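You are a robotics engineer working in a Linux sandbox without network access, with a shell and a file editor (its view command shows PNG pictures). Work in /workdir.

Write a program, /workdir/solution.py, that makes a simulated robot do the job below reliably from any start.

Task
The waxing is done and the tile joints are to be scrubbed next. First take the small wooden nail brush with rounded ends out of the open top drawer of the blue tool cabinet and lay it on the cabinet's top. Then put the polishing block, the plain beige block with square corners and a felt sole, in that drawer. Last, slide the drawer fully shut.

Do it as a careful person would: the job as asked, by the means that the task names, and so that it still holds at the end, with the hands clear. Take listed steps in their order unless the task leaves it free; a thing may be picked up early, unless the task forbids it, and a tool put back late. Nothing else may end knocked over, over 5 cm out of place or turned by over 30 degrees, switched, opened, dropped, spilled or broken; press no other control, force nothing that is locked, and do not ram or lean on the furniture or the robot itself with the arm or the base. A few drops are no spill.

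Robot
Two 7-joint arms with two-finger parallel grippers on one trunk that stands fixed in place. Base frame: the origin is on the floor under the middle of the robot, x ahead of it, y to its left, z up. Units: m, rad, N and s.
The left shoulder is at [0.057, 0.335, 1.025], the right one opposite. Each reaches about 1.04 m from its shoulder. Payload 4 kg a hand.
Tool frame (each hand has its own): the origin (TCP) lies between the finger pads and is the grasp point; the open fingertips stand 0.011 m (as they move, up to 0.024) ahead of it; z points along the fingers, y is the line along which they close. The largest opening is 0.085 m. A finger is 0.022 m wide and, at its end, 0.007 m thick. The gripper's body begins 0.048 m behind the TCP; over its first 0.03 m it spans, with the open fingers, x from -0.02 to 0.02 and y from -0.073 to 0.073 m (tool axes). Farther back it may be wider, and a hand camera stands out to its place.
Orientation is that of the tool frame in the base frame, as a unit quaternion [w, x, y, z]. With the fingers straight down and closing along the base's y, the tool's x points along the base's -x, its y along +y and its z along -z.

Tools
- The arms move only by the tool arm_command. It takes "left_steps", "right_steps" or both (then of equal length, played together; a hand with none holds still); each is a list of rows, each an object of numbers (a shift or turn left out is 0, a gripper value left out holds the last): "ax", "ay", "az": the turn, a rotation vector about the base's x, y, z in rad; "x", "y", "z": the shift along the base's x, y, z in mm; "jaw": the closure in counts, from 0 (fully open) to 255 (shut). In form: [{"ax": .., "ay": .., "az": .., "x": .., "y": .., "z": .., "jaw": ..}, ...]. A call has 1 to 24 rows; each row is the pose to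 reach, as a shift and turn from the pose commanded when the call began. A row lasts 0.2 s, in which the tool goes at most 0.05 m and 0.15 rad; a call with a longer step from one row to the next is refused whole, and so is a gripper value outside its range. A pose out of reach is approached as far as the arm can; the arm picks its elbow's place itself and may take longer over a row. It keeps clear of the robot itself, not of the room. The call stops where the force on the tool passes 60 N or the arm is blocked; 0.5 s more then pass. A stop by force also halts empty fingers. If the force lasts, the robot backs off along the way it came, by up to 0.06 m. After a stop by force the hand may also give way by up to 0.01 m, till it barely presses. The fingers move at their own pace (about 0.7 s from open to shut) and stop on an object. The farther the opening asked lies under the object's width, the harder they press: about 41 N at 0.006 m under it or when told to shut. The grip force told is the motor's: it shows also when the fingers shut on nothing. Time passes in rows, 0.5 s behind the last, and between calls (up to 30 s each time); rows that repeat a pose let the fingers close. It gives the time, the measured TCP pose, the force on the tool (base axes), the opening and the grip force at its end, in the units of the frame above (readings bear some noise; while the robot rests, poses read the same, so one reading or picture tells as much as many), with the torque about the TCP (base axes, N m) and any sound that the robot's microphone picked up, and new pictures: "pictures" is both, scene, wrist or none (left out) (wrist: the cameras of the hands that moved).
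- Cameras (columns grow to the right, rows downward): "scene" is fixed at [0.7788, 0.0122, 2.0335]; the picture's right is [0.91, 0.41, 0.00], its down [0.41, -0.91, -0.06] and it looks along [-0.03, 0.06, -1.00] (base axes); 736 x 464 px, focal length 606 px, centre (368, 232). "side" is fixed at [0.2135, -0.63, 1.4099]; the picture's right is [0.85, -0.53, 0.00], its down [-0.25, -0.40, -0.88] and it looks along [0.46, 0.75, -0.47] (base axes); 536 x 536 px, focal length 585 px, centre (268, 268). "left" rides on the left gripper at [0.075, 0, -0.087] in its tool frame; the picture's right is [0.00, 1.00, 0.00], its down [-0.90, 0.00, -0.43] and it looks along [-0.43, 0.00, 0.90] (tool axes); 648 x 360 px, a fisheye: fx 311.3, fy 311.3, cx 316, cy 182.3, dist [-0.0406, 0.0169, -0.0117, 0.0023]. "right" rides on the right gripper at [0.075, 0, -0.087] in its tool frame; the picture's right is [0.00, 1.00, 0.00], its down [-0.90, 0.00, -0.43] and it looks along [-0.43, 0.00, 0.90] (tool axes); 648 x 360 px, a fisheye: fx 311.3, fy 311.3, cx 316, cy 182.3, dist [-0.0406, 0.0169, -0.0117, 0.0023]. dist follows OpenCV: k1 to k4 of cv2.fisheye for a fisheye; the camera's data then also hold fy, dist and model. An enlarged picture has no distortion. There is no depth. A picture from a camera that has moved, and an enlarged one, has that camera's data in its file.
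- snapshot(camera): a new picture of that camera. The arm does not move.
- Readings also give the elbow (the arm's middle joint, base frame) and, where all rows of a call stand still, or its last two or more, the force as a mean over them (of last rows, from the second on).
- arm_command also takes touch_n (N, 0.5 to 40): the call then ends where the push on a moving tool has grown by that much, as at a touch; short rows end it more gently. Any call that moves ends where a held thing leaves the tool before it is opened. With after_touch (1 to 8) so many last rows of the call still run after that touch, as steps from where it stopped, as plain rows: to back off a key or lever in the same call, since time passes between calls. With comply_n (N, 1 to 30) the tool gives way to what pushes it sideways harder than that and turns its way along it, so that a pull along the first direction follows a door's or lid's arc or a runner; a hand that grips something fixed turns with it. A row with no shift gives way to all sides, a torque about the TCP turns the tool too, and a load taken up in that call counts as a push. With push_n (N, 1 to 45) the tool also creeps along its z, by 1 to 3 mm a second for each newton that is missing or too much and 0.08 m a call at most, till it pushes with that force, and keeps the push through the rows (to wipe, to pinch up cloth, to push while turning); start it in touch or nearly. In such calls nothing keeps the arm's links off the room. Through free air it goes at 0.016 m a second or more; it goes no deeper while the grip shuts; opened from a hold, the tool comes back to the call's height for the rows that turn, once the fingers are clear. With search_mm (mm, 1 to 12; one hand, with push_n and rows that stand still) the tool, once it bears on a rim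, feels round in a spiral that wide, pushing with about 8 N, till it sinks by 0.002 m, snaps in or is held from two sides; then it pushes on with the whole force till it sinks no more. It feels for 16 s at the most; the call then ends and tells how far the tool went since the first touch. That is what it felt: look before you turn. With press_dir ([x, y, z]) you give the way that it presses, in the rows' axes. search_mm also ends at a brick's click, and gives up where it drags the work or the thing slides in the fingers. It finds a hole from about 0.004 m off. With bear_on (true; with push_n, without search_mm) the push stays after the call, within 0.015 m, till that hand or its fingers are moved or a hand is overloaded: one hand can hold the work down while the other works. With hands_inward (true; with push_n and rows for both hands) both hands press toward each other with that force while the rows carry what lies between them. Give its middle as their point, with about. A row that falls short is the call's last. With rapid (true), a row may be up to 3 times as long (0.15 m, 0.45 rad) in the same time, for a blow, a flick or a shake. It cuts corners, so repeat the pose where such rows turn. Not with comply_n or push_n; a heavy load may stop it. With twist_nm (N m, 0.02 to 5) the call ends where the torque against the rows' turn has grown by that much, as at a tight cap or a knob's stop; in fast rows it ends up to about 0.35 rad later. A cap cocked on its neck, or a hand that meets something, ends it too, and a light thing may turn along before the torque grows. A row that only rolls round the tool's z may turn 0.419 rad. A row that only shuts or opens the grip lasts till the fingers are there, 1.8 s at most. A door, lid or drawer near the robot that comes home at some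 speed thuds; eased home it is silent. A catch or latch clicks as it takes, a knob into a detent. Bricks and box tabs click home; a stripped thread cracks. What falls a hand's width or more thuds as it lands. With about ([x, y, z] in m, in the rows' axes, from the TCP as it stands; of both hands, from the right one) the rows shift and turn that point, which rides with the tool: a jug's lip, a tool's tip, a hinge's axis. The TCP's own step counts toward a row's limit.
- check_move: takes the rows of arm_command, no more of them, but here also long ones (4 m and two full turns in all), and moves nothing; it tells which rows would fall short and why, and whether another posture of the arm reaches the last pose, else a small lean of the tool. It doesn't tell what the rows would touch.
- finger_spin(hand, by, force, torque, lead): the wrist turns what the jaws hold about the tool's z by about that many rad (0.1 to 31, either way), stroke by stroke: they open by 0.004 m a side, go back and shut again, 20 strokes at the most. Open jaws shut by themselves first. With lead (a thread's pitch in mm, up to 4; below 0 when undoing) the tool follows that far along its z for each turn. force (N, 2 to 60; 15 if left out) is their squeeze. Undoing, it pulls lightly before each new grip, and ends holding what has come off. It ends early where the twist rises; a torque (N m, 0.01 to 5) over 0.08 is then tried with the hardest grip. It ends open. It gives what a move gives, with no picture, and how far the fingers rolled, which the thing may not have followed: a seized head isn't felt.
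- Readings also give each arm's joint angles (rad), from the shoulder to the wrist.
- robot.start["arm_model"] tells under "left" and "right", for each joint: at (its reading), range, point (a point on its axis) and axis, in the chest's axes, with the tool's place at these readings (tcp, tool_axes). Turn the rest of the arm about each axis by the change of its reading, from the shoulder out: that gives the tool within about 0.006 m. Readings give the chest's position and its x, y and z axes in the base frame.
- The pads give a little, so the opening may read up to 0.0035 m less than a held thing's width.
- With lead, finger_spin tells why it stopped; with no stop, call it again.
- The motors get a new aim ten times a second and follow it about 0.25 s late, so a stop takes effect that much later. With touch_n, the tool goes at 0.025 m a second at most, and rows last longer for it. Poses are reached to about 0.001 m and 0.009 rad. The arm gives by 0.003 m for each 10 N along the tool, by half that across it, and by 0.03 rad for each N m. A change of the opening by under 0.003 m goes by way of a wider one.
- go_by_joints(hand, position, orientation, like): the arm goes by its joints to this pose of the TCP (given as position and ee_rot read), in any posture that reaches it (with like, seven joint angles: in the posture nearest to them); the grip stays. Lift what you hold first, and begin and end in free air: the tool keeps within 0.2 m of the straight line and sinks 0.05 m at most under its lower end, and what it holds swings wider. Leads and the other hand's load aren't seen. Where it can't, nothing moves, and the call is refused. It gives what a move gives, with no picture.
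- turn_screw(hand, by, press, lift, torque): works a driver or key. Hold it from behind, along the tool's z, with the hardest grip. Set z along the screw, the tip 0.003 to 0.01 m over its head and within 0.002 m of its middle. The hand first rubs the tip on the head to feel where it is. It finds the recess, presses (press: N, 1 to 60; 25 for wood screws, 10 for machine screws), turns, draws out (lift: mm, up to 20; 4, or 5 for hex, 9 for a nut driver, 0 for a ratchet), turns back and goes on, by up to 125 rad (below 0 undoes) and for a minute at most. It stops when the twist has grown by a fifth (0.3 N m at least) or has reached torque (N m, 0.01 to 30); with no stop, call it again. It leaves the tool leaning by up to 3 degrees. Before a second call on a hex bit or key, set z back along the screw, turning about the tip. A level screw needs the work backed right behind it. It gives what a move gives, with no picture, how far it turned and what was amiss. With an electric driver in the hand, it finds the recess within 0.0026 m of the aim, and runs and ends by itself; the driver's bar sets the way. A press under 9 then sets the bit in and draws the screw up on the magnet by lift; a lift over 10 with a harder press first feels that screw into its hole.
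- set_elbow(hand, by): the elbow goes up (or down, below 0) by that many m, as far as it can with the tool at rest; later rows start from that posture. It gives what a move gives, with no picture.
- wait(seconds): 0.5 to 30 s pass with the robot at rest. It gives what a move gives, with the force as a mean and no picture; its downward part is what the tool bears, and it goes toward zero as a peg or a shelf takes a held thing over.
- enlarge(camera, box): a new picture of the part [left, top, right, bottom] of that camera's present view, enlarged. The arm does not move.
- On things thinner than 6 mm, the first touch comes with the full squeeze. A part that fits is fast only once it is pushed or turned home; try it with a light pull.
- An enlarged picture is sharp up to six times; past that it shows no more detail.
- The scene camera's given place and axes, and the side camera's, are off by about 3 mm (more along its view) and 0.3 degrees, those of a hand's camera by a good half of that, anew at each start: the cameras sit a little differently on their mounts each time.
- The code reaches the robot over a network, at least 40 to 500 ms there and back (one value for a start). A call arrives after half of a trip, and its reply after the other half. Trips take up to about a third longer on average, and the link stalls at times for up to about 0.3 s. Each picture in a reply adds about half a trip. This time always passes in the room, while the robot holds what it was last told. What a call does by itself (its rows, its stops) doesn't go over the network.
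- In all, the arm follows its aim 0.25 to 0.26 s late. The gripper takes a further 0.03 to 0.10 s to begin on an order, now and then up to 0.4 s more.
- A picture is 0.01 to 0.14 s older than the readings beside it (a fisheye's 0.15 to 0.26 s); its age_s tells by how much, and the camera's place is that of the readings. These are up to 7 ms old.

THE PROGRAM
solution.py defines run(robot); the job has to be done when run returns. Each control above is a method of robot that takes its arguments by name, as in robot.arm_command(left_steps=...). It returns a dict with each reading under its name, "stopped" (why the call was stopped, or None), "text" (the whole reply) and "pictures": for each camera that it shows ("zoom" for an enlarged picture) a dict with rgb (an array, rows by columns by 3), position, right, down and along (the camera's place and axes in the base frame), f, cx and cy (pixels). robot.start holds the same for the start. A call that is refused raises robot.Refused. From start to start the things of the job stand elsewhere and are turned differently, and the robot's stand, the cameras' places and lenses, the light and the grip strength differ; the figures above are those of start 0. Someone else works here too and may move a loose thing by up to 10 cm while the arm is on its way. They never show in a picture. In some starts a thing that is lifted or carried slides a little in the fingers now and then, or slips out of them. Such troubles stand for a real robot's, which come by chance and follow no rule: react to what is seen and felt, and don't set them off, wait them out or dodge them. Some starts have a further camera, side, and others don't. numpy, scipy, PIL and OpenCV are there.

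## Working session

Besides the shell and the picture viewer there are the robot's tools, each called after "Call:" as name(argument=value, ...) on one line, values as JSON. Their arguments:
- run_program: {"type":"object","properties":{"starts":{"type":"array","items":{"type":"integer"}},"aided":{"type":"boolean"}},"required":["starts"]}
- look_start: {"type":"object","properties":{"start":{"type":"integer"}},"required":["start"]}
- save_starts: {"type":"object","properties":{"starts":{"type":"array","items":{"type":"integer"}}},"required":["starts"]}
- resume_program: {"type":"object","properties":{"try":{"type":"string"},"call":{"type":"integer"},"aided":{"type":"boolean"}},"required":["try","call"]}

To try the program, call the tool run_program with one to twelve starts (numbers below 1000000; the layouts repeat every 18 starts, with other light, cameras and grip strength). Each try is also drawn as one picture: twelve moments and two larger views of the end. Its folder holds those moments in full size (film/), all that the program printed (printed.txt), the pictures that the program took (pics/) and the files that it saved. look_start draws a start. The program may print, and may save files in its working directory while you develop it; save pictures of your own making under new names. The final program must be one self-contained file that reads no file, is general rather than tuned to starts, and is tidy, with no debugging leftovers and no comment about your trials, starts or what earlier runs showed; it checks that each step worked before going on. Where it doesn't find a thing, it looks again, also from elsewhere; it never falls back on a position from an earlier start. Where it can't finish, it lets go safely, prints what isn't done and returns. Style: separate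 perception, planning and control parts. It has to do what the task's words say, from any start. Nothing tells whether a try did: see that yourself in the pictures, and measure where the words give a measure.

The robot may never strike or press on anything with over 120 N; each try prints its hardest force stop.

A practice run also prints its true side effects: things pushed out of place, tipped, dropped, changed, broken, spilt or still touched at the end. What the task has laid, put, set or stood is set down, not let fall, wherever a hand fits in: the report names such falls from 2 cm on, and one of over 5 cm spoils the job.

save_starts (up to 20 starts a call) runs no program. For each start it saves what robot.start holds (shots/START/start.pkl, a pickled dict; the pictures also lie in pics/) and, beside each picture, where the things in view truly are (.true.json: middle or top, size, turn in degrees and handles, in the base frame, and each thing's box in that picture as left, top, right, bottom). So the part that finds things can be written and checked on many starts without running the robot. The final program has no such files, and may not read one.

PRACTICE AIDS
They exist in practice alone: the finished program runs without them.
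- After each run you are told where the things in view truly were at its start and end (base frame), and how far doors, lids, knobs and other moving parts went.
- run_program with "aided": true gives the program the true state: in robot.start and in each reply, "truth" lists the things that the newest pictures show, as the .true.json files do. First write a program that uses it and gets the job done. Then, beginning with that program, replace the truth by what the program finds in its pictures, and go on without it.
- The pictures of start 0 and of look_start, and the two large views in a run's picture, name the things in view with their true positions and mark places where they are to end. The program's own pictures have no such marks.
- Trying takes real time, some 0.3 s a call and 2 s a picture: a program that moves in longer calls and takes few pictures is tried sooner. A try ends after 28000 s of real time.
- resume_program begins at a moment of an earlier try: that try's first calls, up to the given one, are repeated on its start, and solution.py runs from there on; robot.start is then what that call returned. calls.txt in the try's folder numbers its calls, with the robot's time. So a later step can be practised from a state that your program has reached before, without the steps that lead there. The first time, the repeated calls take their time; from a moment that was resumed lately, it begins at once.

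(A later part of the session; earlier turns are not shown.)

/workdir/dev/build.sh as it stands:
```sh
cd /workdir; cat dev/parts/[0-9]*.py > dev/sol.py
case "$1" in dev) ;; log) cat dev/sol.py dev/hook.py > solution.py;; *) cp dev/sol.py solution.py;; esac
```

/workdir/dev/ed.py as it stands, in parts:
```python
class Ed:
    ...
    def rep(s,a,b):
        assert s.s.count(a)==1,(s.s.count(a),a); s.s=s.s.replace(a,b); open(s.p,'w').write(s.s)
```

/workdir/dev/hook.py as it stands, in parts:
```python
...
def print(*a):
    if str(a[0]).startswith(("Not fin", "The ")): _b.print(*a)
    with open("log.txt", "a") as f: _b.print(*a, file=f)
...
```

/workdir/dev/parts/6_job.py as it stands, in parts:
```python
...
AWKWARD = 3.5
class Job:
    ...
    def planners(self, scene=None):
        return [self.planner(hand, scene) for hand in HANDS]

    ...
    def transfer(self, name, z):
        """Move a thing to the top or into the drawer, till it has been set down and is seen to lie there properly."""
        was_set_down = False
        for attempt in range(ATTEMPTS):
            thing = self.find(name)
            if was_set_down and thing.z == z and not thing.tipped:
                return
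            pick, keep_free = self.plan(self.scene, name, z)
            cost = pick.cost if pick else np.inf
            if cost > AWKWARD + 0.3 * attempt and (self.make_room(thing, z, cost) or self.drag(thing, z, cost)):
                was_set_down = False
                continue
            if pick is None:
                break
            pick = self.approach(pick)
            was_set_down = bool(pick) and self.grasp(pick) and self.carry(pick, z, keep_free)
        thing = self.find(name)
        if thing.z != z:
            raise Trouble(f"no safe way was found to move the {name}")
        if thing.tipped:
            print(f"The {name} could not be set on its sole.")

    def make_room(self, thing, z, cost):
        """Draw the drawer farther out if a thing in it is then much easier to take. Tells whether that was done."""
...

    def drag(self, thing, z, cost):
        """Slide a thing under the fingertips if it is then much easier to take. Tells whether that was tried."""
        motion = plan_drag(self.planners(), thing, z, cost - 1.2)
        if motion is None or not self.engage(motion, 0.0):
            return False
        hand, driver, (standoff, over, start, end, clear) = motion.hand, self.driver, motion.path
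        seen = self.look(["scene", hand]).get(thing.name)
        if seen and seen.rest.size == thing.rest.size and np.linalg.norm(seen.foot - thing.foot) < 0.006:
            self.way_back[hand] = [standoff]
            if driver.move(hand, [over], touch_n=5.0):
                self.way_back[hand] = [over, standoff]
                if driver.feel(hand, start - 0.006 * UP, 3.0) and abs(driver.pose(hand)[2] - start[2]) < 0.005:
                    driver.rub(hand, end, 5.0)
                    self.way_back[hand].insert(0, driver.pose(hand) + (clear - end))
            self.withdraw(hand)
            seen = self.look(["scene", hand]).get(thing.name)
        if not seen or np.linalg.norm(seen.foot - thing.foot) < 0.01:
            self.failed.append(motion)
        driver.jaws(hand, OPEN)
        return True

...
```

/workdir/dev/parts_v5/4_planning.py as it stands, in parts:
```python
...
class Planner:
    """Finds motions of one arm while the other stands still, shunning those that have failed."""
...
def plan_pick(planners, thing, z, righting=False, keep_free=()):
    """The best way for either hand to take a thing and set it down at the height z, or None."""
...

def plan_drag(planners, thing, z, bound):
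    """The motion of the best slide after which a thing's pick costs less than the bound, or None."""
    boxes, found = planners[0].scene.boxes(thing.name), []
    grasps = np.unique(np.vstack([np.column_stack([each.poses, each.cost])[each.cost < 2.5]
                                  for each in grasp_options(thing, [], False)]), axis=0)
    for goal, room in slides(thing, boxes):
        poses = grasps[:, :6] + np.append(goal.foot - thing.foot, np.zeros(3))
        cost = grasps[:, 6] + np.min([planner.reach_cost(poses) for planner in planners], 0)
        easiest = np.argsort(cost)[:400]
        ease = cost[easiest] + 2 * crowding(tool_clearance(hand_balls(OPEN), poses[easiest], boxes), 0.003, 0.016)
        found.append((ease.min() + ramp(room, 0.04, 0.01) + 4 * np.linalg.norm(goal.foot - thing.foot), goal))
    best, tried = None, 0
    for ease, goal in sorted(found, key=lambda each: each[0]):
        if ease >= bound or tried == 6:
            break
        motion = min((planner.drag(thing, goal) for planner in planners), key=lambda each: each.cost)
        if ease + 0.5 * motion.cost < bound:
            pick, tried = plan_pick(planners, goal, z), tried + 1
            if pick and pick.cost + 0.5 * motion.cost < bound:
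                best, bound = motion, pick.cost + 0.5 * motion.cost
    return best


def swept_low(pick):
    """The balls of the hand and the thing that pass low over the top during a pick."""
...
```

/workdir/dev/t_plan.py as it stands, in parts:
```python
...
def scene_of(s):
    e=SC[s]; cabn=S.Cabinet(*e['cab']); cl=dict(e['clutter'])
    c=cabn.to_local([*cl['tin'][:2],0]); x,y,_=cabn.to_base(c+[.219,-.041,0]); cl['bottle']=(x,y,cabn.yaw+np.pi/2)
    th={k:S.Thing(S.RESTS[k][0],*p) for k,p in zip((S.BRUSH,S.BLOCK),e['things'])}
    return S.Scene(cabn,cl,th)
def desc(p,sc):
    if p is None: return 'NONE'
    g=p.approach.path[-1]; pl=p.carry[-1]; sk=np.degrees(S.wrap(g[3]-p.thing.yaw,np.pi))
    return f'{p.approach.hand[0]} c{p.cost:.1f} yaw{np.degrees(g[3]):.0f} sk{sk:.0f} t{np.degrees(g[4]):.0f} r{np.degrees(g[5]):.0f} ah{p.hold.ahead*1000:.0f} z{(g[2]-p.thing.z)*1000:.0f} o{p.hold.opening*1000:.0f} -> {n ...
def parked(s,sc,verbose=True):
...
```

Call:
run_program(starts=[424,425,426,427,428,429,430,431,432,433,434,435])

```text
start 424: the program ran to its end; ended at 271 s after 155 calls; force stops 0; side effects: none; picture: runs/032_start424/film.png
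truly, at the start (base frame, m): nail brush middle [0.462, -0.003, 0.869], turned -122.0 degrees; cabinet top top [0.861, -0.154, 0.96], turned -135.0 degrees; felt polishing block middle [0.618, -0.141, 0.976], turned -161.0 degrees; top cabinet drawer inside top [0.678, 0.029, 0.852], turned -135.0 degrees; top cabinet drawer middle [0.615, 0.092, 0.872], slid to 0.25 (shut 0.0, open 0.375)
truly, at the end (base frame, m): nail brush middle [0.749, -0.226, 0.977], turned -171.0 degrees; cabinet top top [0.861, -0.154, 0.96], turned -135.0 degrees; felt polishing block middle [0.662, -0.207, 0.868], turned 139.0 degrees; top cabinet drawer middle [0.791, -0.084, 0.872], slid to -0.0 (shut 0.0, open 0.375)
truly, parts that move: top cabinet drawer slides from 0 (shut) to 375 (open) mm: 250 at the start, -0 to 250 on the way, -0 at the end; second cabinet drawer slides from 0 (shut) to 375 (open) mm: 0 at the start, 0 to 0 on the way, 0 at the end; third cabinet drawer slides from 0 (shut) to 375 (open) mm: 0 at the start, 0 to 0 on the way, 0 at the end; fourth cabinet drawer slides from 0 (shut) to 375 (open) mm: 0 at the start, 0 to 0 on the way, 0 at the end; degreaser bottle trigger turns from 0 (shut) to 20 (open) degrees: -0 at the start, -0 to -0 on the way, -0 at the end
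The polishing block has slipped out of the fingers.
The polishing block has slipped out of the fingers.

start 425: the program ran to its end; ended at 192 s after 105 calls; force stops 0; side effects: none; picture: runs/032_start425/film.png
truly, at the start (base frame, m): nail brush middle [0.576, 0.027, 0.869], turned -122.0 degrees; cabinet top top [0.918, 0.15, 0.96], turned -90.0 degrees; felt polishing block middle [0.87, -0.012, 0.976], turned 3.0 degrees; top cabinet drawer inside top [0.659, 0.15, 0.852], turned -90.0 degrees; top cabinet drawer middle [0.569, 0.15, 0.872], slid to 0.25 (shut 0.0, open 0.375)
truly, at the end (base frame, m): nail brush middle [0.767, 0.391, 0.977], turned -175.0 degrees; cabinet top top [0.918, 0.15, 0.96], turned -90.0 degrees; felt polishing block middle [0.869, 0.027, 0.868], turned -28.0 degrees; top cabinet drawer middle [0.819, 0.15, 0.872], slid to -0.0 (shut 0.0, open 0.375)
truly, parts that move: top cabinet drawer slides from 0 (shut) to 375 (open) mm: 250 at the start, -0 to 250 on the way, -0 at the end; second cabinet drawer slides from 0 (shut) to 375 (open) mm: 0 at the start, 0 to 0 on the way, 0 at the end; third cabinet drawer slides from 0 (shut) to 375 (open) mm: 0 at the start, 0 to 0 on the way, 0 at the end; fourth cabinet drawer slides from 0 (shut) to 375 (open) mm: 0 at the start, 0 to 0 on the way, 0 at the end; degreaser bottle trigger turns from 0 (shut) to 20 (open) degrees: -0 at the start, -0 to -0 on the way, -0 at the end

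start 426: the program ran to its end; ended at 344 s after 168 calls; force stops 0; side effects: none; picture: runs/032_start426/film.png
truly, at the start (base frame, m): nail brush middle [0.652, 0.26, 0.869], turned 100.0 degrees; cabinet top top [0.968, 0.15, 0.96], turned -90.0 degrees; felt polishing block middle [0.888, -0.021, 0.976], turned -84.0 degrees; top cabinet drawer inside top [0.709, 0.15, 0.852], turned -90.0 degrees; top cabinet drawer middle [0.619, 0.15, 0.872], slid to 0.25 (shut 0.0, open 0.375)
truly, at the end (base frame, m): nail brush middle [0.942, 0.135, 0.977], turned 167.0 degrees; cabinet top top [0.968, 0.15, 0.96], turned -90.0 degrees; felt polishing block middle [0.914, -0.001, 0.868], turned -30.0 degrees; top cabinet drawer middle [0.869, 0.15, 0.872], slid to -0.0 (shut 0.0, open 0.375)
truly, parts that move: top cabinet drawer slides from 0 (shut) to 375 (open) mm: 250 at the start, -0 to 250 on the way, -0 at the end; degreaser bottle trigger turns from 0 (shut) to 20 (open) degrees: -0 at the start, -0 to -0 on the way, -0 at the end; second cabinet drawer slides from 0 (shut) to 375 (open) mm: 0 at the start, 0 to 0 on the way, 0 at the end; third cabinet drawer slides from 0 (shut) to 375 (open) mm: 0 at the start, 0 to 0 on the way, 0 at the end; fourth cabinet drawer slides from 0 (shut) to 375 (open) mm: 0 at the start, 0 to 0 on the way, 0 at the end

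start 427: the program ran to its end; ended at 168 s after 105 calls; force stops 0; side effects: none; picture: runs/032_start427/film.png
truly, at the start (base frame, m): nail brush middle [0.598, -0.01, 0.869], turned 119.0 degrees; cabinet top top [0.918, 0.15, 0.96], turned -90.0 degrees; felt polishing block middle [0.732, 0.086, 0.976], turned -75.0 degrees; top cabinet drawer inside top [0.659, 0.15, 0.852], turned -90.0 degrees; top cabinet drawer middle [0.569, 0.15, 0.872], slid to 0.25 (shut 0.0, open 0.375)
truly, at the end (base frame, m): nail brush middle [0.831, -0.001, 0.977], turned 156.0 degrees; cabinet top top [0.918, 0.15, 0.96], turned -90.0 degrees; felt polishing block middle [0.876, 0.072, 0.868], turned -26.0 degrees; top cabinet drawer middle [0.819, 0.15, 0.872], slid to -0.0 (shut 0.0, open 0.375)
truly, parts that move: top cabinet drawer slides from 0 (shut) to 375 (open) mm: 250 at the start, -0 to 250 on the way, -0 at the end; second cabinet drawer slides from 0 (shut) to 375 (open) mm: 0 at the start, 0 to 0 on the way, 0 at the end; degreaser bottle trigger turns from 0 (shut) to 20 (open) degrees: -0 at the start, -0 to -0 on the way, -0 at the end; third cabinet drawer slides from 0 (shut) to 375 (open) mm: 0 at the start, 0 to 0 on the way, 0 at the end

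start 428: the program ran to its end; ended at 197 s after 120 calls; force stops 0; side effects: none; picture: runs/032_start428/film.png
truly, at the start (base frame, m): nail brush middle [0.618, 0.302, 0.869], turned -35.0 degrees; cabinet top top [0.918, 0.1, 0.96], turned -90.0 degrees; felt polishing block middle [0.944, 0.019, 0.976], turned -177.0 degrees; top cabinet drawer inside top [0.659, 0.1, 0.852], turned -90.0 degrees; top cabinet drawer middle [0.569, 0.1, 0.872], slid to 0.25 (shut 0.0, open 0.375)
truly, at the end (base frame, m): nail brush middle [0.77, -0.066, 0.977], turned -29.0 degrees; cabinet top top [0.918, 0.1, 0.96], turned -90.0 degrees; felt polishing block middle [0.87, -0.019, 0.868], turned 148.0 degrees; top cabinet drawer middle [0.819, 0.1, 0.872], slid to -0.0 (shut 0.0, open 0.375)
truly, parts that move: top cabinet drawer slides from 0 (shut) to 375 (open) mm: 250 at the start, -0 to 250 on the way, -0 at the end; second cabinet drawer slides from 0 (shut) to 375 (open) mm: 0 at the start, 0 to 0 on the way, 0 at the end; third cabinet drawer slides from 0 (shut) to 375 (open) mm: 0 at the start, 0 to 0 on the way, 0 at the end; fourth cabinet drawer slides from 0 (shut) to 375 (open) mm: 0 at the start, 0 to 0 on the way, 0 at the end; degreaser bottle trigger turns from 0 (shut) to 20 (open) degrees: -0 at the start, -0 to -0 on the way, -0 at the end
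The polishing block has slipped out of the fingers.

start 429: the program ran to its end; ended at 153 s after 96 calls; force stops 0; side effects: none; picture: runs/032_start429/film.png
truly, at the start (base frame, m): nail brush middle [0.335, 0.529, 0.869], turned 97.0 degrees; cabinet top top [0.649, 0.72, 0.96], turned -45.0 degrees; felt polishing block middle [0.732, 0.578, 0.976], turned -130.0 degrees; top cabinet drawer inside top [0.466, 0.537, 0.852], turned -45.0 degrees; top cabinet drawer middle [0.403, 0.473, 0.872], slid to 0.25 (shut 0.0, open 0.375); batch card middle [0.461, 0.727, 0.96], turned -45.0 degrees; paste wax tin middle [0.603, 0.614, 0.974], turned 45.0 degrees; ink pad middle [0.624, 0.79, 0.968], turned -45.0 degrees; rubber stamp middle [0.525, 0.861, 0.999], turned -45.0 degrees; second cabinet drawer middle [0.579, 0.65, 0.779], slid to 0.0 (shut 0.0, open 0.375)
truly, at the end (base frame, m): nail brush middle [0.361, 0.817, 0.977], turned 58.0 degrees; cabinet top top [0.649, 0.72, 0.96], turned -45.0 degrees; felt polishing block middle [0.702, 0.585, 0.868], turned -171.0 degrees; top cabinet drawer middle [0.579, 0.65, 0.872], slid to -0.0 (shut 0.0, open 0.375)
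truly, parts that move: top cabinet drawer slides from 0 (shut) to 375 (open) mm: 250 at the start, -0 to 250 on the way, -0 at the end; second cabinet drawer slides from 0 (shut) to 375 (open) mm: 0 at the start, 0 to 0 on the way, 0 at the end; third cabinet drawer slides from 0 (shut) to 375 (open) mm: 0 at the start, 0 to 0 on the way, 0 at the end; fourth cabinet drawer slides from 0 (shut) to 375 (open) mm: 0 at the start, 0 to 0 on the way, 0 at the end; degreaser bottle trigger turns from 0 (shut) to 20 (open) degrees: -0 at the start, -0 to -0 on the way, -0 at the end

start 430: the program ran to its end; ended at 187 s after 108 calls; force stops 0; side effects: none; picture: runs/032_start430/film.png
truly, at the start (base frame, m): nail brush middle [0.65, 0.017, 0.869], turned -23.0 degrees; cabinet top top [0.918, 0.15, 0.96], turned -90.0 degrees; felt polishing block middle [0.915, -0.012, 0.976], turned 110.0 degrees; top cabinet drawer inside top [0.659, 0.15, 0.852], turned -90.0 degrees; top cabinet drawer middle [0.569, 0.15, 0.872], slid to 0.25 (shut 0.0, open 0.375)
truly, at the end (base frame, m): nail brush middle [0.755, -0.018, 0.977], turned -71.0 degrees; cabinet top top [0.918, 0.15, 0.96], turned -90.0 degrees; felt polishing block middle [0.879, 0.046, 0.868], turned 133.0 degrees; top cabinet drawer middle [0.819, 0.15, 0.872], slid to -0.0 (shut 0.0, open 0.375)
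truly, parts that move: top cabinet drawer slides from 0 (shut) to 375 (open) mm: 250 at the start, -0 to 250 on the way, -0 at the end; degreaser bottle trigger turns from 0 (shut) to 20 (open) degrees: -0 at the start, -0 to -0 on the way, -0 at the end; second cabinet drawer slides from 0 (shut) to 375 (open) mm: 0 at the start, 0 to 0 on the way, 0 at the end; third cabinet drawer slides from 0 (shut) to 375 (open) mm: 0 at the start, 0 to 0 on the way, 0 at the end; fourth cabinet drawer slides from 0 (shut) to 375 (open) mm: 0 at the start, 0 to 0 on the way, 0 at the end

start 431: the program ran to its end; ended at 178 s after 99 calls; force stops 0; side effects: none; picture: runs/032_start431/film.png
truly, at the start (base frame, m): nail brush middle [0.485, -0.438, 0.869], turned 129.0 degrees; cabinet top top [0.5, -0.718, 0.96], turned 180.0 degrees; felt polishing block middle [0.339, -0.878, 0.976], turned -152.0 degrees; top cabinet drawer inside top [0.5, -0.459, 0.852], turned 180.0 degrees; top cabinet drawer middle [0.5, -0.369, 0.872], slid to 0.25 (shut 0.0, open 0.375)
truly, at the end (base frame, m): nail brush middle [0.527, -0.558, 0.977], turned 155.0 degrees; cabinet top top [0.5, -0.718, 0.96], turned 180.0 degrees; felt polishing block middle [0.302, -0.647, 0.868], turned -15.0 degrees; top cabinet drawer middle [0.5, -0.619, 0.872], slid to -0.0 (shut 0.0, open 0.375); hand brush middle [0.25, -0.71, 0.999], turned -90.0 degrees; paste wax tin middle [0.52, -0.671, 0.974], turned -90.0 degrees
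truly, parts that move: top cabinet drawer slides from 0 (shut) to 375 (open) mm: 250 at the start, -0 to 250 on the way, -0 at the end; second cabinet drawer slides from 0 (shut) to 375 (open) mm: 0 at the start, 0 to 0 on the way, 0 at the end; third cabinet drawer slides from 0 (shut) to 375 (open) mm: 0 at the start, 0 to 0 on the way, 0 at the end; fourth cabinet drawer slides from 0 (shut) to 375 (open) mm: 0 at the start, 0 to 0 on the way, 0 at the end; degreaser bottle trigger turns from 0 (shut) to 20 (open) degrees: -0 at the start, -0 to -0 on the way, -0 at the end

start 432: the program ran to its end; ended at 183 s after 108 calls; force stops 0; side effects: none; picture: runs/032_start432/film.png
truly, at the start (base frame, m): nail brush middle [0.625, 0.008, 0.869], turned 163.0 degrees; cabinet top top [0.918, 0.1, 0.96], turned -90.0 degrees; felt polishing block middle [0.848, -0.031, 0.976], turned -105.0 degrees; top cabinet drawer inside top [0.659, 0.1, 0.852], turned -90.0 degrees; top cabinet drawer middle [0.569, 0.1, 0.872], slid to 0.25 (shut 0.0, open 0.375)
truly, at the end (base frame, m): nail brush middle [0.768, 0.371, 0.977], turned -176.0 degrees; cabinet top top [0.918, 0.1, 0.96], turned -90.0 degrees; felt polishing block middle [0.861, -0.004, 0.868], turned -148.0 degrees; top cabinet drawer middle [0.819, 0.1, 0.872], slid to -0.0 (shut 0.0, open 0.375)
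truly, parts that move: top cabinet drawer slides from 0 (shut) to 375 (open) mm: 250 at the start, -0 to 250 on the way, -0 at the end; second cabinet drawer slides from 0 (shut) to 375 (open) mm: 0 at the start, 0 to 0 on the way, 0 at the end; degreaser bottle trigger turns from 0 (shut) to 20 (open) degrees: -0 at the start, -0 to -0 on the way, -0 at the end; third cabinet drawer slides from 0 (shut) to 375 (open) mm: 0 at the start, 0 to 0 on the way, 0 at the end; fourth cabinet drawer slides from 0 (shut) to 375 (open) mm: 0 at the start, 0 to 0 on the way, 0 at the end

start 433: the program ran to its end; ended at 214 s after 130 calls; force stops 0; side effects: none; picture: runs/032_start433/film.png
truly, at the start (base frame, m): nail brush middle [0.585, 0.279, 0.869], turned 142.0 degrees; cabinet top top [0.918, 0.15, 0.96], turned -90.0 degrees; felt polishing block middle [0.903, 0.04, 0.976], turned 64.0 degrees; top cabinet drawer inside top [0.659, 0.15, 0.852], turned -90.0 degrees; top cabinet drawer middle [0.569, 0.15, 0.872], slid to 0.25 (shut 0.0, open 0.375); batch card middle [0.79, 0.384, 0.96], turned -90.0 degrees; paste wax tin middle [0.81, 0.204, 0.974], turned 0.0 degrees
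truly, at the end (base frame, m): nail brush middle [0.754, -0.002, 0.977], turned 110.0 degrees; cabinet top top [0.918, 0.15, 0.96], turned -90.0 degrees; felt polishing block middle [0.868, 0.058, 0.868], turned 64.0 degrees; top cabinet drawer middle [0.819, 0.15, 0.872], slid to -0.0 (shut 0.0, open 0.375)
truly, parts that move: top cabinet drawer slides from 0 (shut) to 375 (open) mm: 250 at the start, -0 to 250 on the way, -0 at the end; second cabinet drawer slides from 0 (shut) to 375 (open) mm: 0 at the start, 0 to 0 on the way, 0 at the end; third cabinet drawer slides from 0 (shut) to 375 (open) mm: 0 at the start, 0 to 0 on the way, 0 at the end; fourth cabinet drawer slides from 0 (shut) to 375 (open) mm: 0 at the start, 0 to 0 on the way, 0 at the end; degreaser bottle trigger turns from 0 (shut) to 20 (open) degrees: -0 at the start, -0 to -0 on the way, -0 at the end
The nail brush has slipped out of the fingers.

start 434: the program ran to its end; ended at 214 s after 101 calls; force stops 0; side effects: none; picture: runs/032_start434/film.png
truly, at the start (base frame, m): nail brush middle [0.561, -0.03, 0.869], turned -29.0 degrees; cabinet top top [0.968, 0.1, 0.96], turned -90.0 degrees; felt polishing block middle [0.894, -0.061, 0.976], turned -51.0 degrees; top cabinet drawer inside top [0.709, 0.1, 0.852], turned -90.0 degrees; top cabinet drawer middle [0.619, 0.1, 0.872], slid to 0.25 (shut 0.0, open 0.375)
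truly, at the end (base frame, m): nail brush middle [0.802, 0.131, 0.977], turned -128.0 degrees; cabinet top top [0.968, 0.1, 0.96], turned -90.0 degrees; felt polishing block middle [0.917, -0.114, 0.868], turned -37.0 degrees; top cabinet drawer middle [0.869, 0.1, 0.872], slid to -0.0 (shut 0.0, open 0.375)
truly, parts that move: top cabinet drawer slides from 0 (shut) to 375 (open) mm: 250 at the start, -0 to 250 on the way, -0 at the end; second cabinet drawer slides from 0 (shut) to 375 (open) mm: 0 at the start, 0 to 0 on the way, 0 at the end; third cabinet drawer slides from 0 (shut) to 375 (open) mm: 0 at the start, 0 to 0 on the way, 0 at the end; fourth cabinet drawer slides from 0 (shut) to 375 (open) mm: 0 at the start, 0 to 0 on the way, 0 at the end; degreaser bottle trigger turns from 0 (shut) to 20 (open) degrees: -0 at the start, -0 to -0 on the way, -0 at the end

start 435: the program ran to its end; ended at 197 s after 109 calls; force stops 0; side effects: none; picture: runs/032_start435/film.png
truly, at the start (base frame, m): nail brush middle [0.683, 0.131, 0.869], turned -98.0 degrees; cabinet top top [0.968, 0.15, 0.96], turned -90.0 degrees; felt polishing block middle [0.811, -0.02, 0.976], turned 4.0 degrees; top cabinet drawer inside top [0.709, 0.15, 0.852], turned -90.0 degrees; top cabinet drawer middle [0.619, 0.15, 0.872], slid to 0.25 (shut 0.0, open 0.375)
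truly, at the end (base frame, m): nail brush middle [0.855, 0.076, 0.977], turned 162.0 degrees; cabinet top top [0.968, 0.15, 0.96], turned -90.0 degrees; felt polishing block middle [0.921, -0.032, 0.868], turned 26.0 degrees; top cabinet drawer middle [0.869, 0.15, 0.872], slid to -0.0 (shut 0.0, open 0.375)
truly, parts that move: top cabinet drawer slides from 0 (shut) to 375 (open) mm: 250 at the start, -0 to 250 on the way, -0 at the end; second cabinet drawer slides from 0 (shut) to 375 (open) mm: 0 at the start, 0 to 0 on the way, 0 at the end; third cabinet drawer slides from 0 (shut) to 375 (open) mm: 0 at the start, 0 to 0 on the way, 0 at the end; fourth cabinet drawer slides from 0 (shut) to 375 (open) mm: 0 at the start, 0 to 0 on the way, 0 at the end; degreaser bottle trigger turns from 0 (shut) to 20 (open) degrees: -0 at the start, -0 to -0 on the way, -0 at the end
```

```bash
cd /workdir; cmp solution.py runs/032_start435/solution.py && echo same; ls runs/032_start426/film; python - <<'E'
from PIL import Image, ImageDraw
W,H=426,268
im=Image.new('RGB',(W*3,H*4))
for k,s in enumerate(range(424,436)):
    t=Image.open(f'runs/032_start{s}/film.png').convert('RGB').crop((0,600,638,1000)).resize((W,H)); ImageDraw.Draw(t).text((4,4),str(s),fill='cyan'); im.paste(t,(k%3*W,k//3*H))
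im.save('dev/ends032.png')
E
```

```text
same
00_0s.png
01_24s.png
02_75s.png
03_92s.png
04_110s.png
05_156s.png
06_179s.png
07_206s.png
08_251s.png
09_268s.png
10_306s.png
11_344s.png
```

View /workdir/dev/ends032.png

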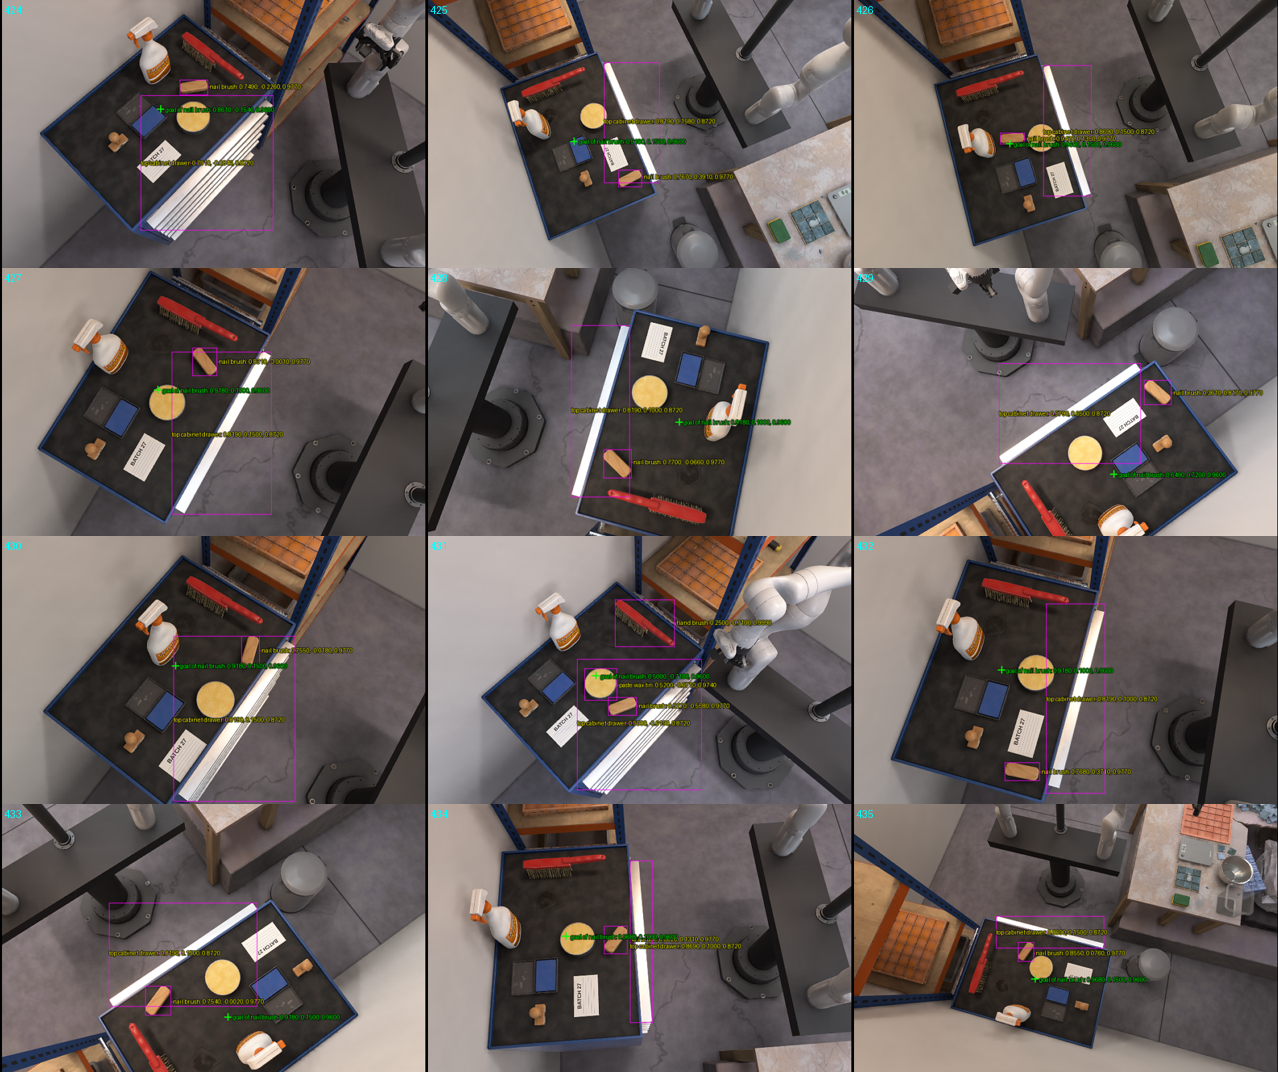

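View /workdir/runs/032_start426/film.png

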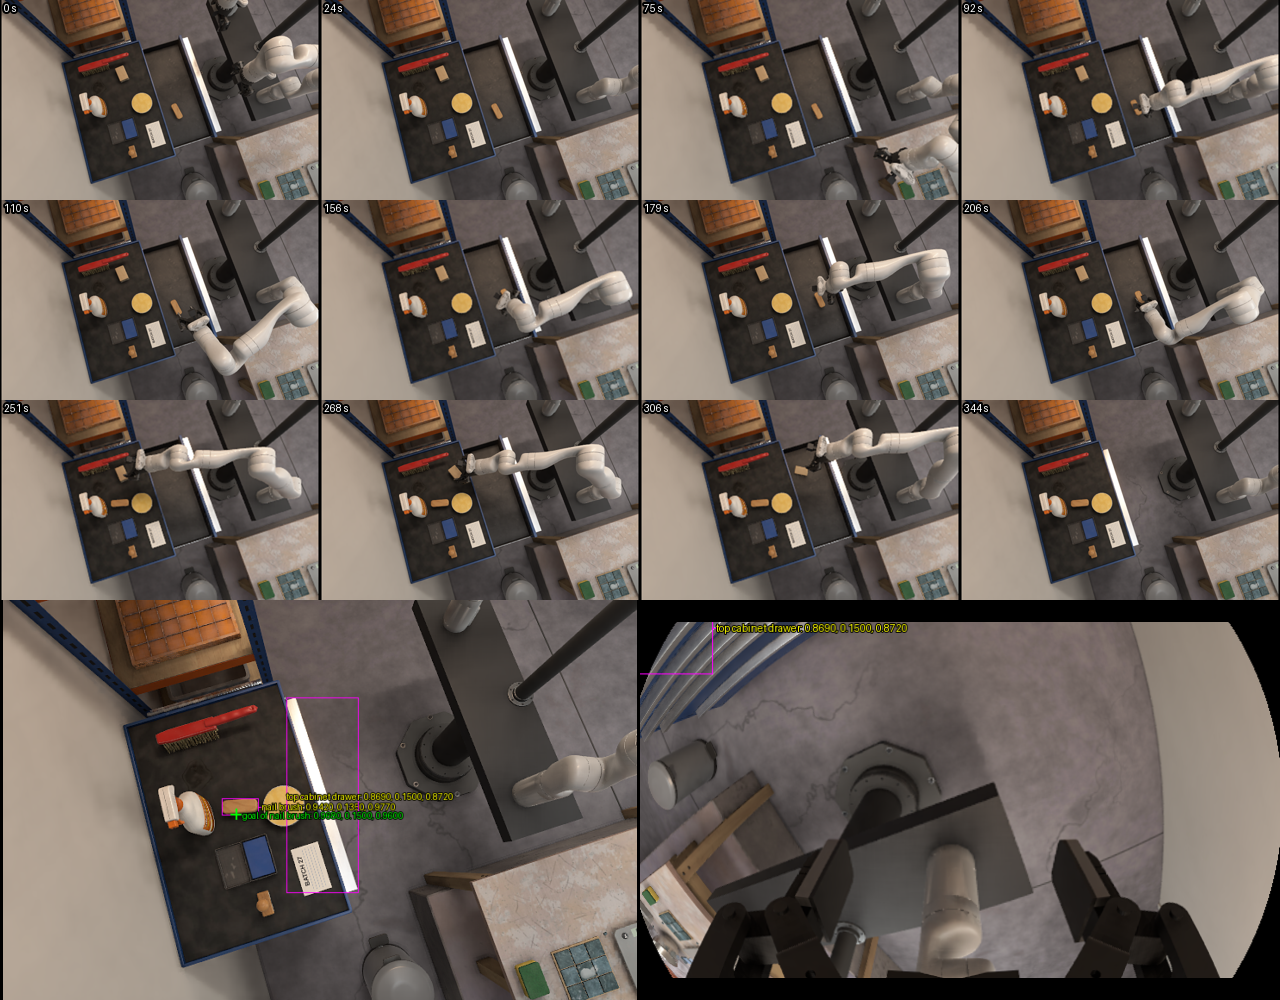

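```bash
cd /workdir; cp solution.py dev/final_v6.py; sh dev/build.sh log
```

```text
(no output)
```

Call:
run_program(starts=[426], aided=true)

```text
start 426: the program ran to its end; ended at 262 s after 136 calls; force stops 0; side effects: none; picture: runs/033_start426/film.png
truly, at the start (base frame, m): nail brush middle [0.652, 0.26, 0.869], turned 100.0 degrees; cabinet top top [0.968, 0.15, 0.96], turned -90.0 degrees; felt polishing block middle [0.888, -0.021, 0.976], turned -84.0 degrees; top cabinet drawer inside top [0.709, 0.15, 0.852], turned -90.0 degrees; top cabinet drawer middle [0.619, 0.15, 0.872], slid to 0.25 (shut 0.0, open 0.375)
truly, at the end (base frame, m): nail brush middle [0.943, 0.135, 0.977], turned 167.0 degrees; cabinet top top [0.968, 0.15, 0.96], turned -90.0 degrees; felt polishing block middle [0.916, -0.002, 0.868], turned -29.0 degrees; top cabinet drawer middle [0.869, 0.15, 0.872], slid to -0.0 (shut 0.0, open 0.375)
truly, parts that move: top cabinet drawer slides from 0 (shut) to 375 (open) mm: 250 at the start, -0 to 250 on the way, -0 at the end; degreaser bottle trigger turns from 0 (shut) to 20 (open) degrees: -0 at the start, -0 to -0 on the way, -0 at the end; second cabinet drawer slides from 0 (shut) to 375 (open) mm: 0 at the start, 0 to 0 on the way, 0 at the end; third cabinet drawer slides from 0 (shut) to 375 (open) mm: 0 at the start, 0 to 0 on the way, 0 at the end; fourth cabinet drawer slides from 0 (shut) to 375 (open) mm: 0 at the start, 0 to 0 on the way, 0 at the end
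```

```bash
cd /workdir; cp dev/final_v6.py solution.py; sed -n '3,/carry 0s/p' runs/033_start426/log.txt | cut -c1-230 | head -50; echo; sed -n 24,112p runs/032_start426/calls.txt | awk '{printf "%s:%s:%s ", $1,$2,substr($4,1,4)}'
```

```text
[32] look2 2.3s ['N0 [-0.316  0.11   0.852] yaw99.9 q1.00 ERR(2.0,0.1,-0.1)', 'P0 [-0.08  -0.171  0.96 ] yaw96.4 q1.00 ERR(2.5,0.5,0.4)'] {'tin': [-0.135, 0.021, 0], 'hand brush': [-0.006, -0.253, -1], 'card': [-0.159, 0.201, 91],
[32] survey Cabinet(x=np.float64(0.9701092800579508), y=np.float64(0.15035612094808912), yaw=np.float64(0.001144356244530226), out=np.float64(0.24767217040632644)) {'scene': (np.float64(3.2), np.float64(0.3), np.float64(1.3)), 'si
[36] look3 0.3s ['N0 [-0.316  0.11   0.852] yaw99.8 q1.00 ERR(2.1,0.2,-0.2)', 'P0 [-0.08  -0.171  0.96 ] yaw96.4 q1.00 ERR(2.6,0.4,0.4)'] {}
[36] PLAN 5.3s left c3.7 yaw-80 sk-0 t45 r0 ah6 z28 o71 -> [ 0.938  0.137  0.988 -0.223]
[36] PLAN 6.4s left c3.7 yaw-80 sk0 t45 r0 ah6 z28 o71 -> [ 0.938  0.122  0.988 -0.239]
[36] PLAN 6.5s left c3.8 yaw-80 sk0 t45 r0 ah6 z28 o71 -> [ 0.938  0.122  0.988 -0.239]
[36] PLAN 6.3s left c3.8 yaw-80 sk0 t45 r0 ah6 z28 o61 -> [ 0.938  0.137  0.988 -0.223]
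[36] make_room 20s -> False
    jaws left 0.000 -> 0.0001 F[-0.6, -0.4, 0.0] grip 26.2
[81] look4 0.3s ['N0 [-0.32   0.111  0.852] yaw100.1 q1.00 ERR(-1.6,1.3,0.1)', 'P0 [-0.08  -0.171  0.96 ] yaw96.3 q1.00 ERR(1.9,0.6,0.3)'] {}
    feel True miss [-0.071  0.635  6.043] F[0.3, 0.2, -0.1] stopped in row 10 (left hand): touch open 0.0001 
[94] look5 0.3s ['N0 [-0.332  0.092  0.852] yaw100.1 q1.00 ERR(-2.2,1.3,0.1)', 'P0 [-0.08  -0.171  0.96 ] yaw96.6 q0.96 ERR(2.2,-0.0,0.6)'] {}
    jaws left 0.085 -> 0.0851 F[0.3, 0.2, -0.2] grip 0.0
[96] drag 30s -> True
[97] look6 0.3s ['N0 [-0.332  0.092  0.852] yaw99.4 q1.00 ERR(-1.7,1.1,-0.6)', 'P0 [-0.08  -0.172  0.96 ] yaw96.7 q1.00 ERR(2.3,-0.3,0.7)'] {}
[97] PLAN 5.3s left c3.7 yaw-81 sk0 t45 r0 ah6 z28 o61 -> [ 0.938  0.137  0.988 -0.223]
    jaws left 0.061 -> 0.0602 F[-0.5, -0.5, 0.3] grip 0.1
[112] look7 0.3s ['N0 [-0.329  0.091  0.852] yaw99.7 q1.00 ERR(1.2,0.2,-0.3)', 'P0 [-0.08  -0.175  0.96 ] yaw96.4 q0.94 ERR(2.7,-4.0,0.4)'] {}
[116] look8 0.3s ['N0 [-0.33   0.091  0.852] yaw99.9 q1.00 ERR(0.3,0.1,-0.1)', 'P0 [-0.08  -0.172  0.96 ] yaw96.7 q0.99 ERR(2.4,-1.2,0.7)'] {}
[118] approach 1s -> left c3.7 yaw-80 sk0 t45 r0 ah6 z28 o61 -> [ 0.938  0.137  0.988 -0.223]
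    feel False miss [ 0.801 -0.622  0.665] F[0.6, -0.4, 0.2]  open 0.0602 
    jaws left 0.000 -> 0.036 F[-0.5, 0.4, -0.3] grip 35.0
[122] grasp 0s -> True
[124] look9 0.2s ['P0 [-0.08  -0.171  0.96 ] yaw96.7 q0.93 ERR(2.2,-0.1,0.7)'] {}
    feel True miss [ 0.391 -0.175 12.665] F[0.9, -0.4, -0.2] stopped in row 13 (left hand): touch open 0.036 
    jaws left 0.061 -> 0.0608 F[-0.6, -1.0, 0.1] grip 0.0
[140] set_down 0s -> True
[140] carry 0s -> True

24:75.5:go_b 25:78.0:go_b 26:79.4:arm_ 27:79.4:snap 28:80.6:wait 29:80.7:snap 30:84.4:arm_ 31:87.0:arm_ 32:89.2:arm_ 33:90.0:arm_ 34:90.9:arm_ 35:92.1:arm_ 36:92.2:snap 37:93.4:wait 38:93.4:snap 39:95.4:arm_ 40:95.4:snap 41:96.6:wait 42:96.7:snap 43:105.7:go_b 44:109.0:go_b 45:110.0:arm_ 46:110.1:snap 47:111.2:wait 48:111.3:snap 49:112.9:arm_ 50:114.7:arm_ 51:114.8:snap 52:116.0:wait 53:116.0:snap 54:120.3:arm_ 55:121.5:arm_ 56:121.5:snap 57:122.7:wait 58:122.8:snap 59:156.1:go_b 60:159.5:go_b 61:160.8:arm_ 62:160.9:snap 63:162.1:wait 64:162.1:snap 65:165.9:arm_ 66:168.8:arm_ 67:172.0:arm_ 68:172.9:arm_ 69:173.9:arm_ 70:175.0:arm_ 71:175.1:snap 72:176.2:wait 73:176.3:snap 74:178.6:arm_ 75:178.7:snap 76:179.8:wait 77:179.9:snap 78:189.1:go_b 79:192.5:go_b 80:193.6:arm_ 81:193.7:snap 82:194.9:wait 83:194.9:snap 84:196.5:arm_ 85:198.3:arm_ 86:198.3:snap 87:199.5:wait 88:199.6:snap 89:200.7:arm_ 90:203.3:arm_ 91:204.5:arm_ 92:205.6:arm_ 93:205.7:snap 94:206.8:wait 95:206.9:snap 96:208.0:arm_ 97:210.0:arm_ 98:214.2:arm_ 99:215.7:arm_ 100:218.8:arm_ 101:220.8:arm_ 102:222.2:arm_ 103:223.1:arm_ 104:224.4:arm_ 105:224.5:snap 106:225.6:wait 107:225.7:snap 108:226.2:snap 109:227.3:wait 110:227.4:snap 111:250.8:go_b 112:252.2:arm_ 
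```

```bash
cd /workdir/dev; export OMP_NUM_THREADS=1; python - <<'E'
from ed import Ed
e=Ed('4_planning.py')
e.rep('def plan_drag(planners, thing, z, bound):','def plan_drag(planners, thing, z, bound, keep_free=()):')
e.rep('pick, tried = plan_pick(planners, goal, z), tried + 1','pick, tried = plan_pick(planners, goal, z, False, keep_free), tried + 1')
e=Ed('6_job.py')
e.rep('''            if cost > AWKWARD + 0.3 * attempt and (self.make_room(thing, z, cost) or self.drag(thing, z, cost)):
''','''            awkward = cost > AWKWARD + 0.3 * attempt
            if awkward and (self.make_room(thing, z, cost) or self.drag(thing, z, cost, keep_free)):
''')
e.rep('def drag(self, thing, z, cost):','def drag(self, thing, z, cost, keep_free):')
e.rep('plan_drag(self.planners(), thing, z, cost - 1.2)','plan_drag(self.planners(), thing, z, cost - 1.2, keep_free)')
E
cd ..; sh dev/build.sh; diff dev/final_v6.py solution.py; awk 'length>120' solution.py
cd dev; timeout 500 python - <<'E'
from t_plan import *
sc=scene_of(12); A,J=parked(12,sc,False)
PL=lambda: [S.Planner(h,A,J,sc) for h in S.HANDS]
b=S.plan_pick(PL(),sc.things[S.BLOCK],S.FLOOR_Z); kf=S.swept_low(b)
r=S.plan_pick(PL(),sc.things[S.BRUSH],S.MAT_Z,False,kf); print(desc(r,sc))
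for k in ((),kf):
    t=time.time(); m=S.plan_drag(PL(),sc.things[S.BRUSH],S.MAT_Z,r.cost-1.2,k); print(len(k), m and m.cost, round(time.time()-t))
E
```

```text
1625c1625
< def plan_drag(planners, thing, z, bound):
---
> def plan_drag(planners, thing, z, bound, keep_free=()):
1642c1642
<             pick, tried = plan_pick(planners, goal, z), tried + 1
---
>             pick, tried = plan_pick(planners, goal, z, False, keep_free), tried + 1
1973c1973,1974
<             if cost > AWKWARD + 0.3 * attempt and (self.make_room(thing, z, cost) or self.drag(thing, z, cost)):
---
>             awkward = cost > AWKWARD + 0.3 * attempt
>             if awkward and (self.make_room(thing, z, cost) or self.drag(thing, z, cost, keep_free)):
1996c1997
<     def drag(self, thing, z, cost):
---
>     def drag(self, thing, z, cost, keep_free):
1998c1999
<         motion = plan_drag(self.planners(), thing, z, cost - 1.2)
---
>         motion = plan_drag(self.planners(), thing, z, cost - 1.2, keep_free)
l c3.2 yaw-80 sk-0 t45 r0 ah6 z28 o61 -> [-33. -14.] yaw-13 h1.041 mc0.1
0 0.03032179789286329 33
651 None 29
```

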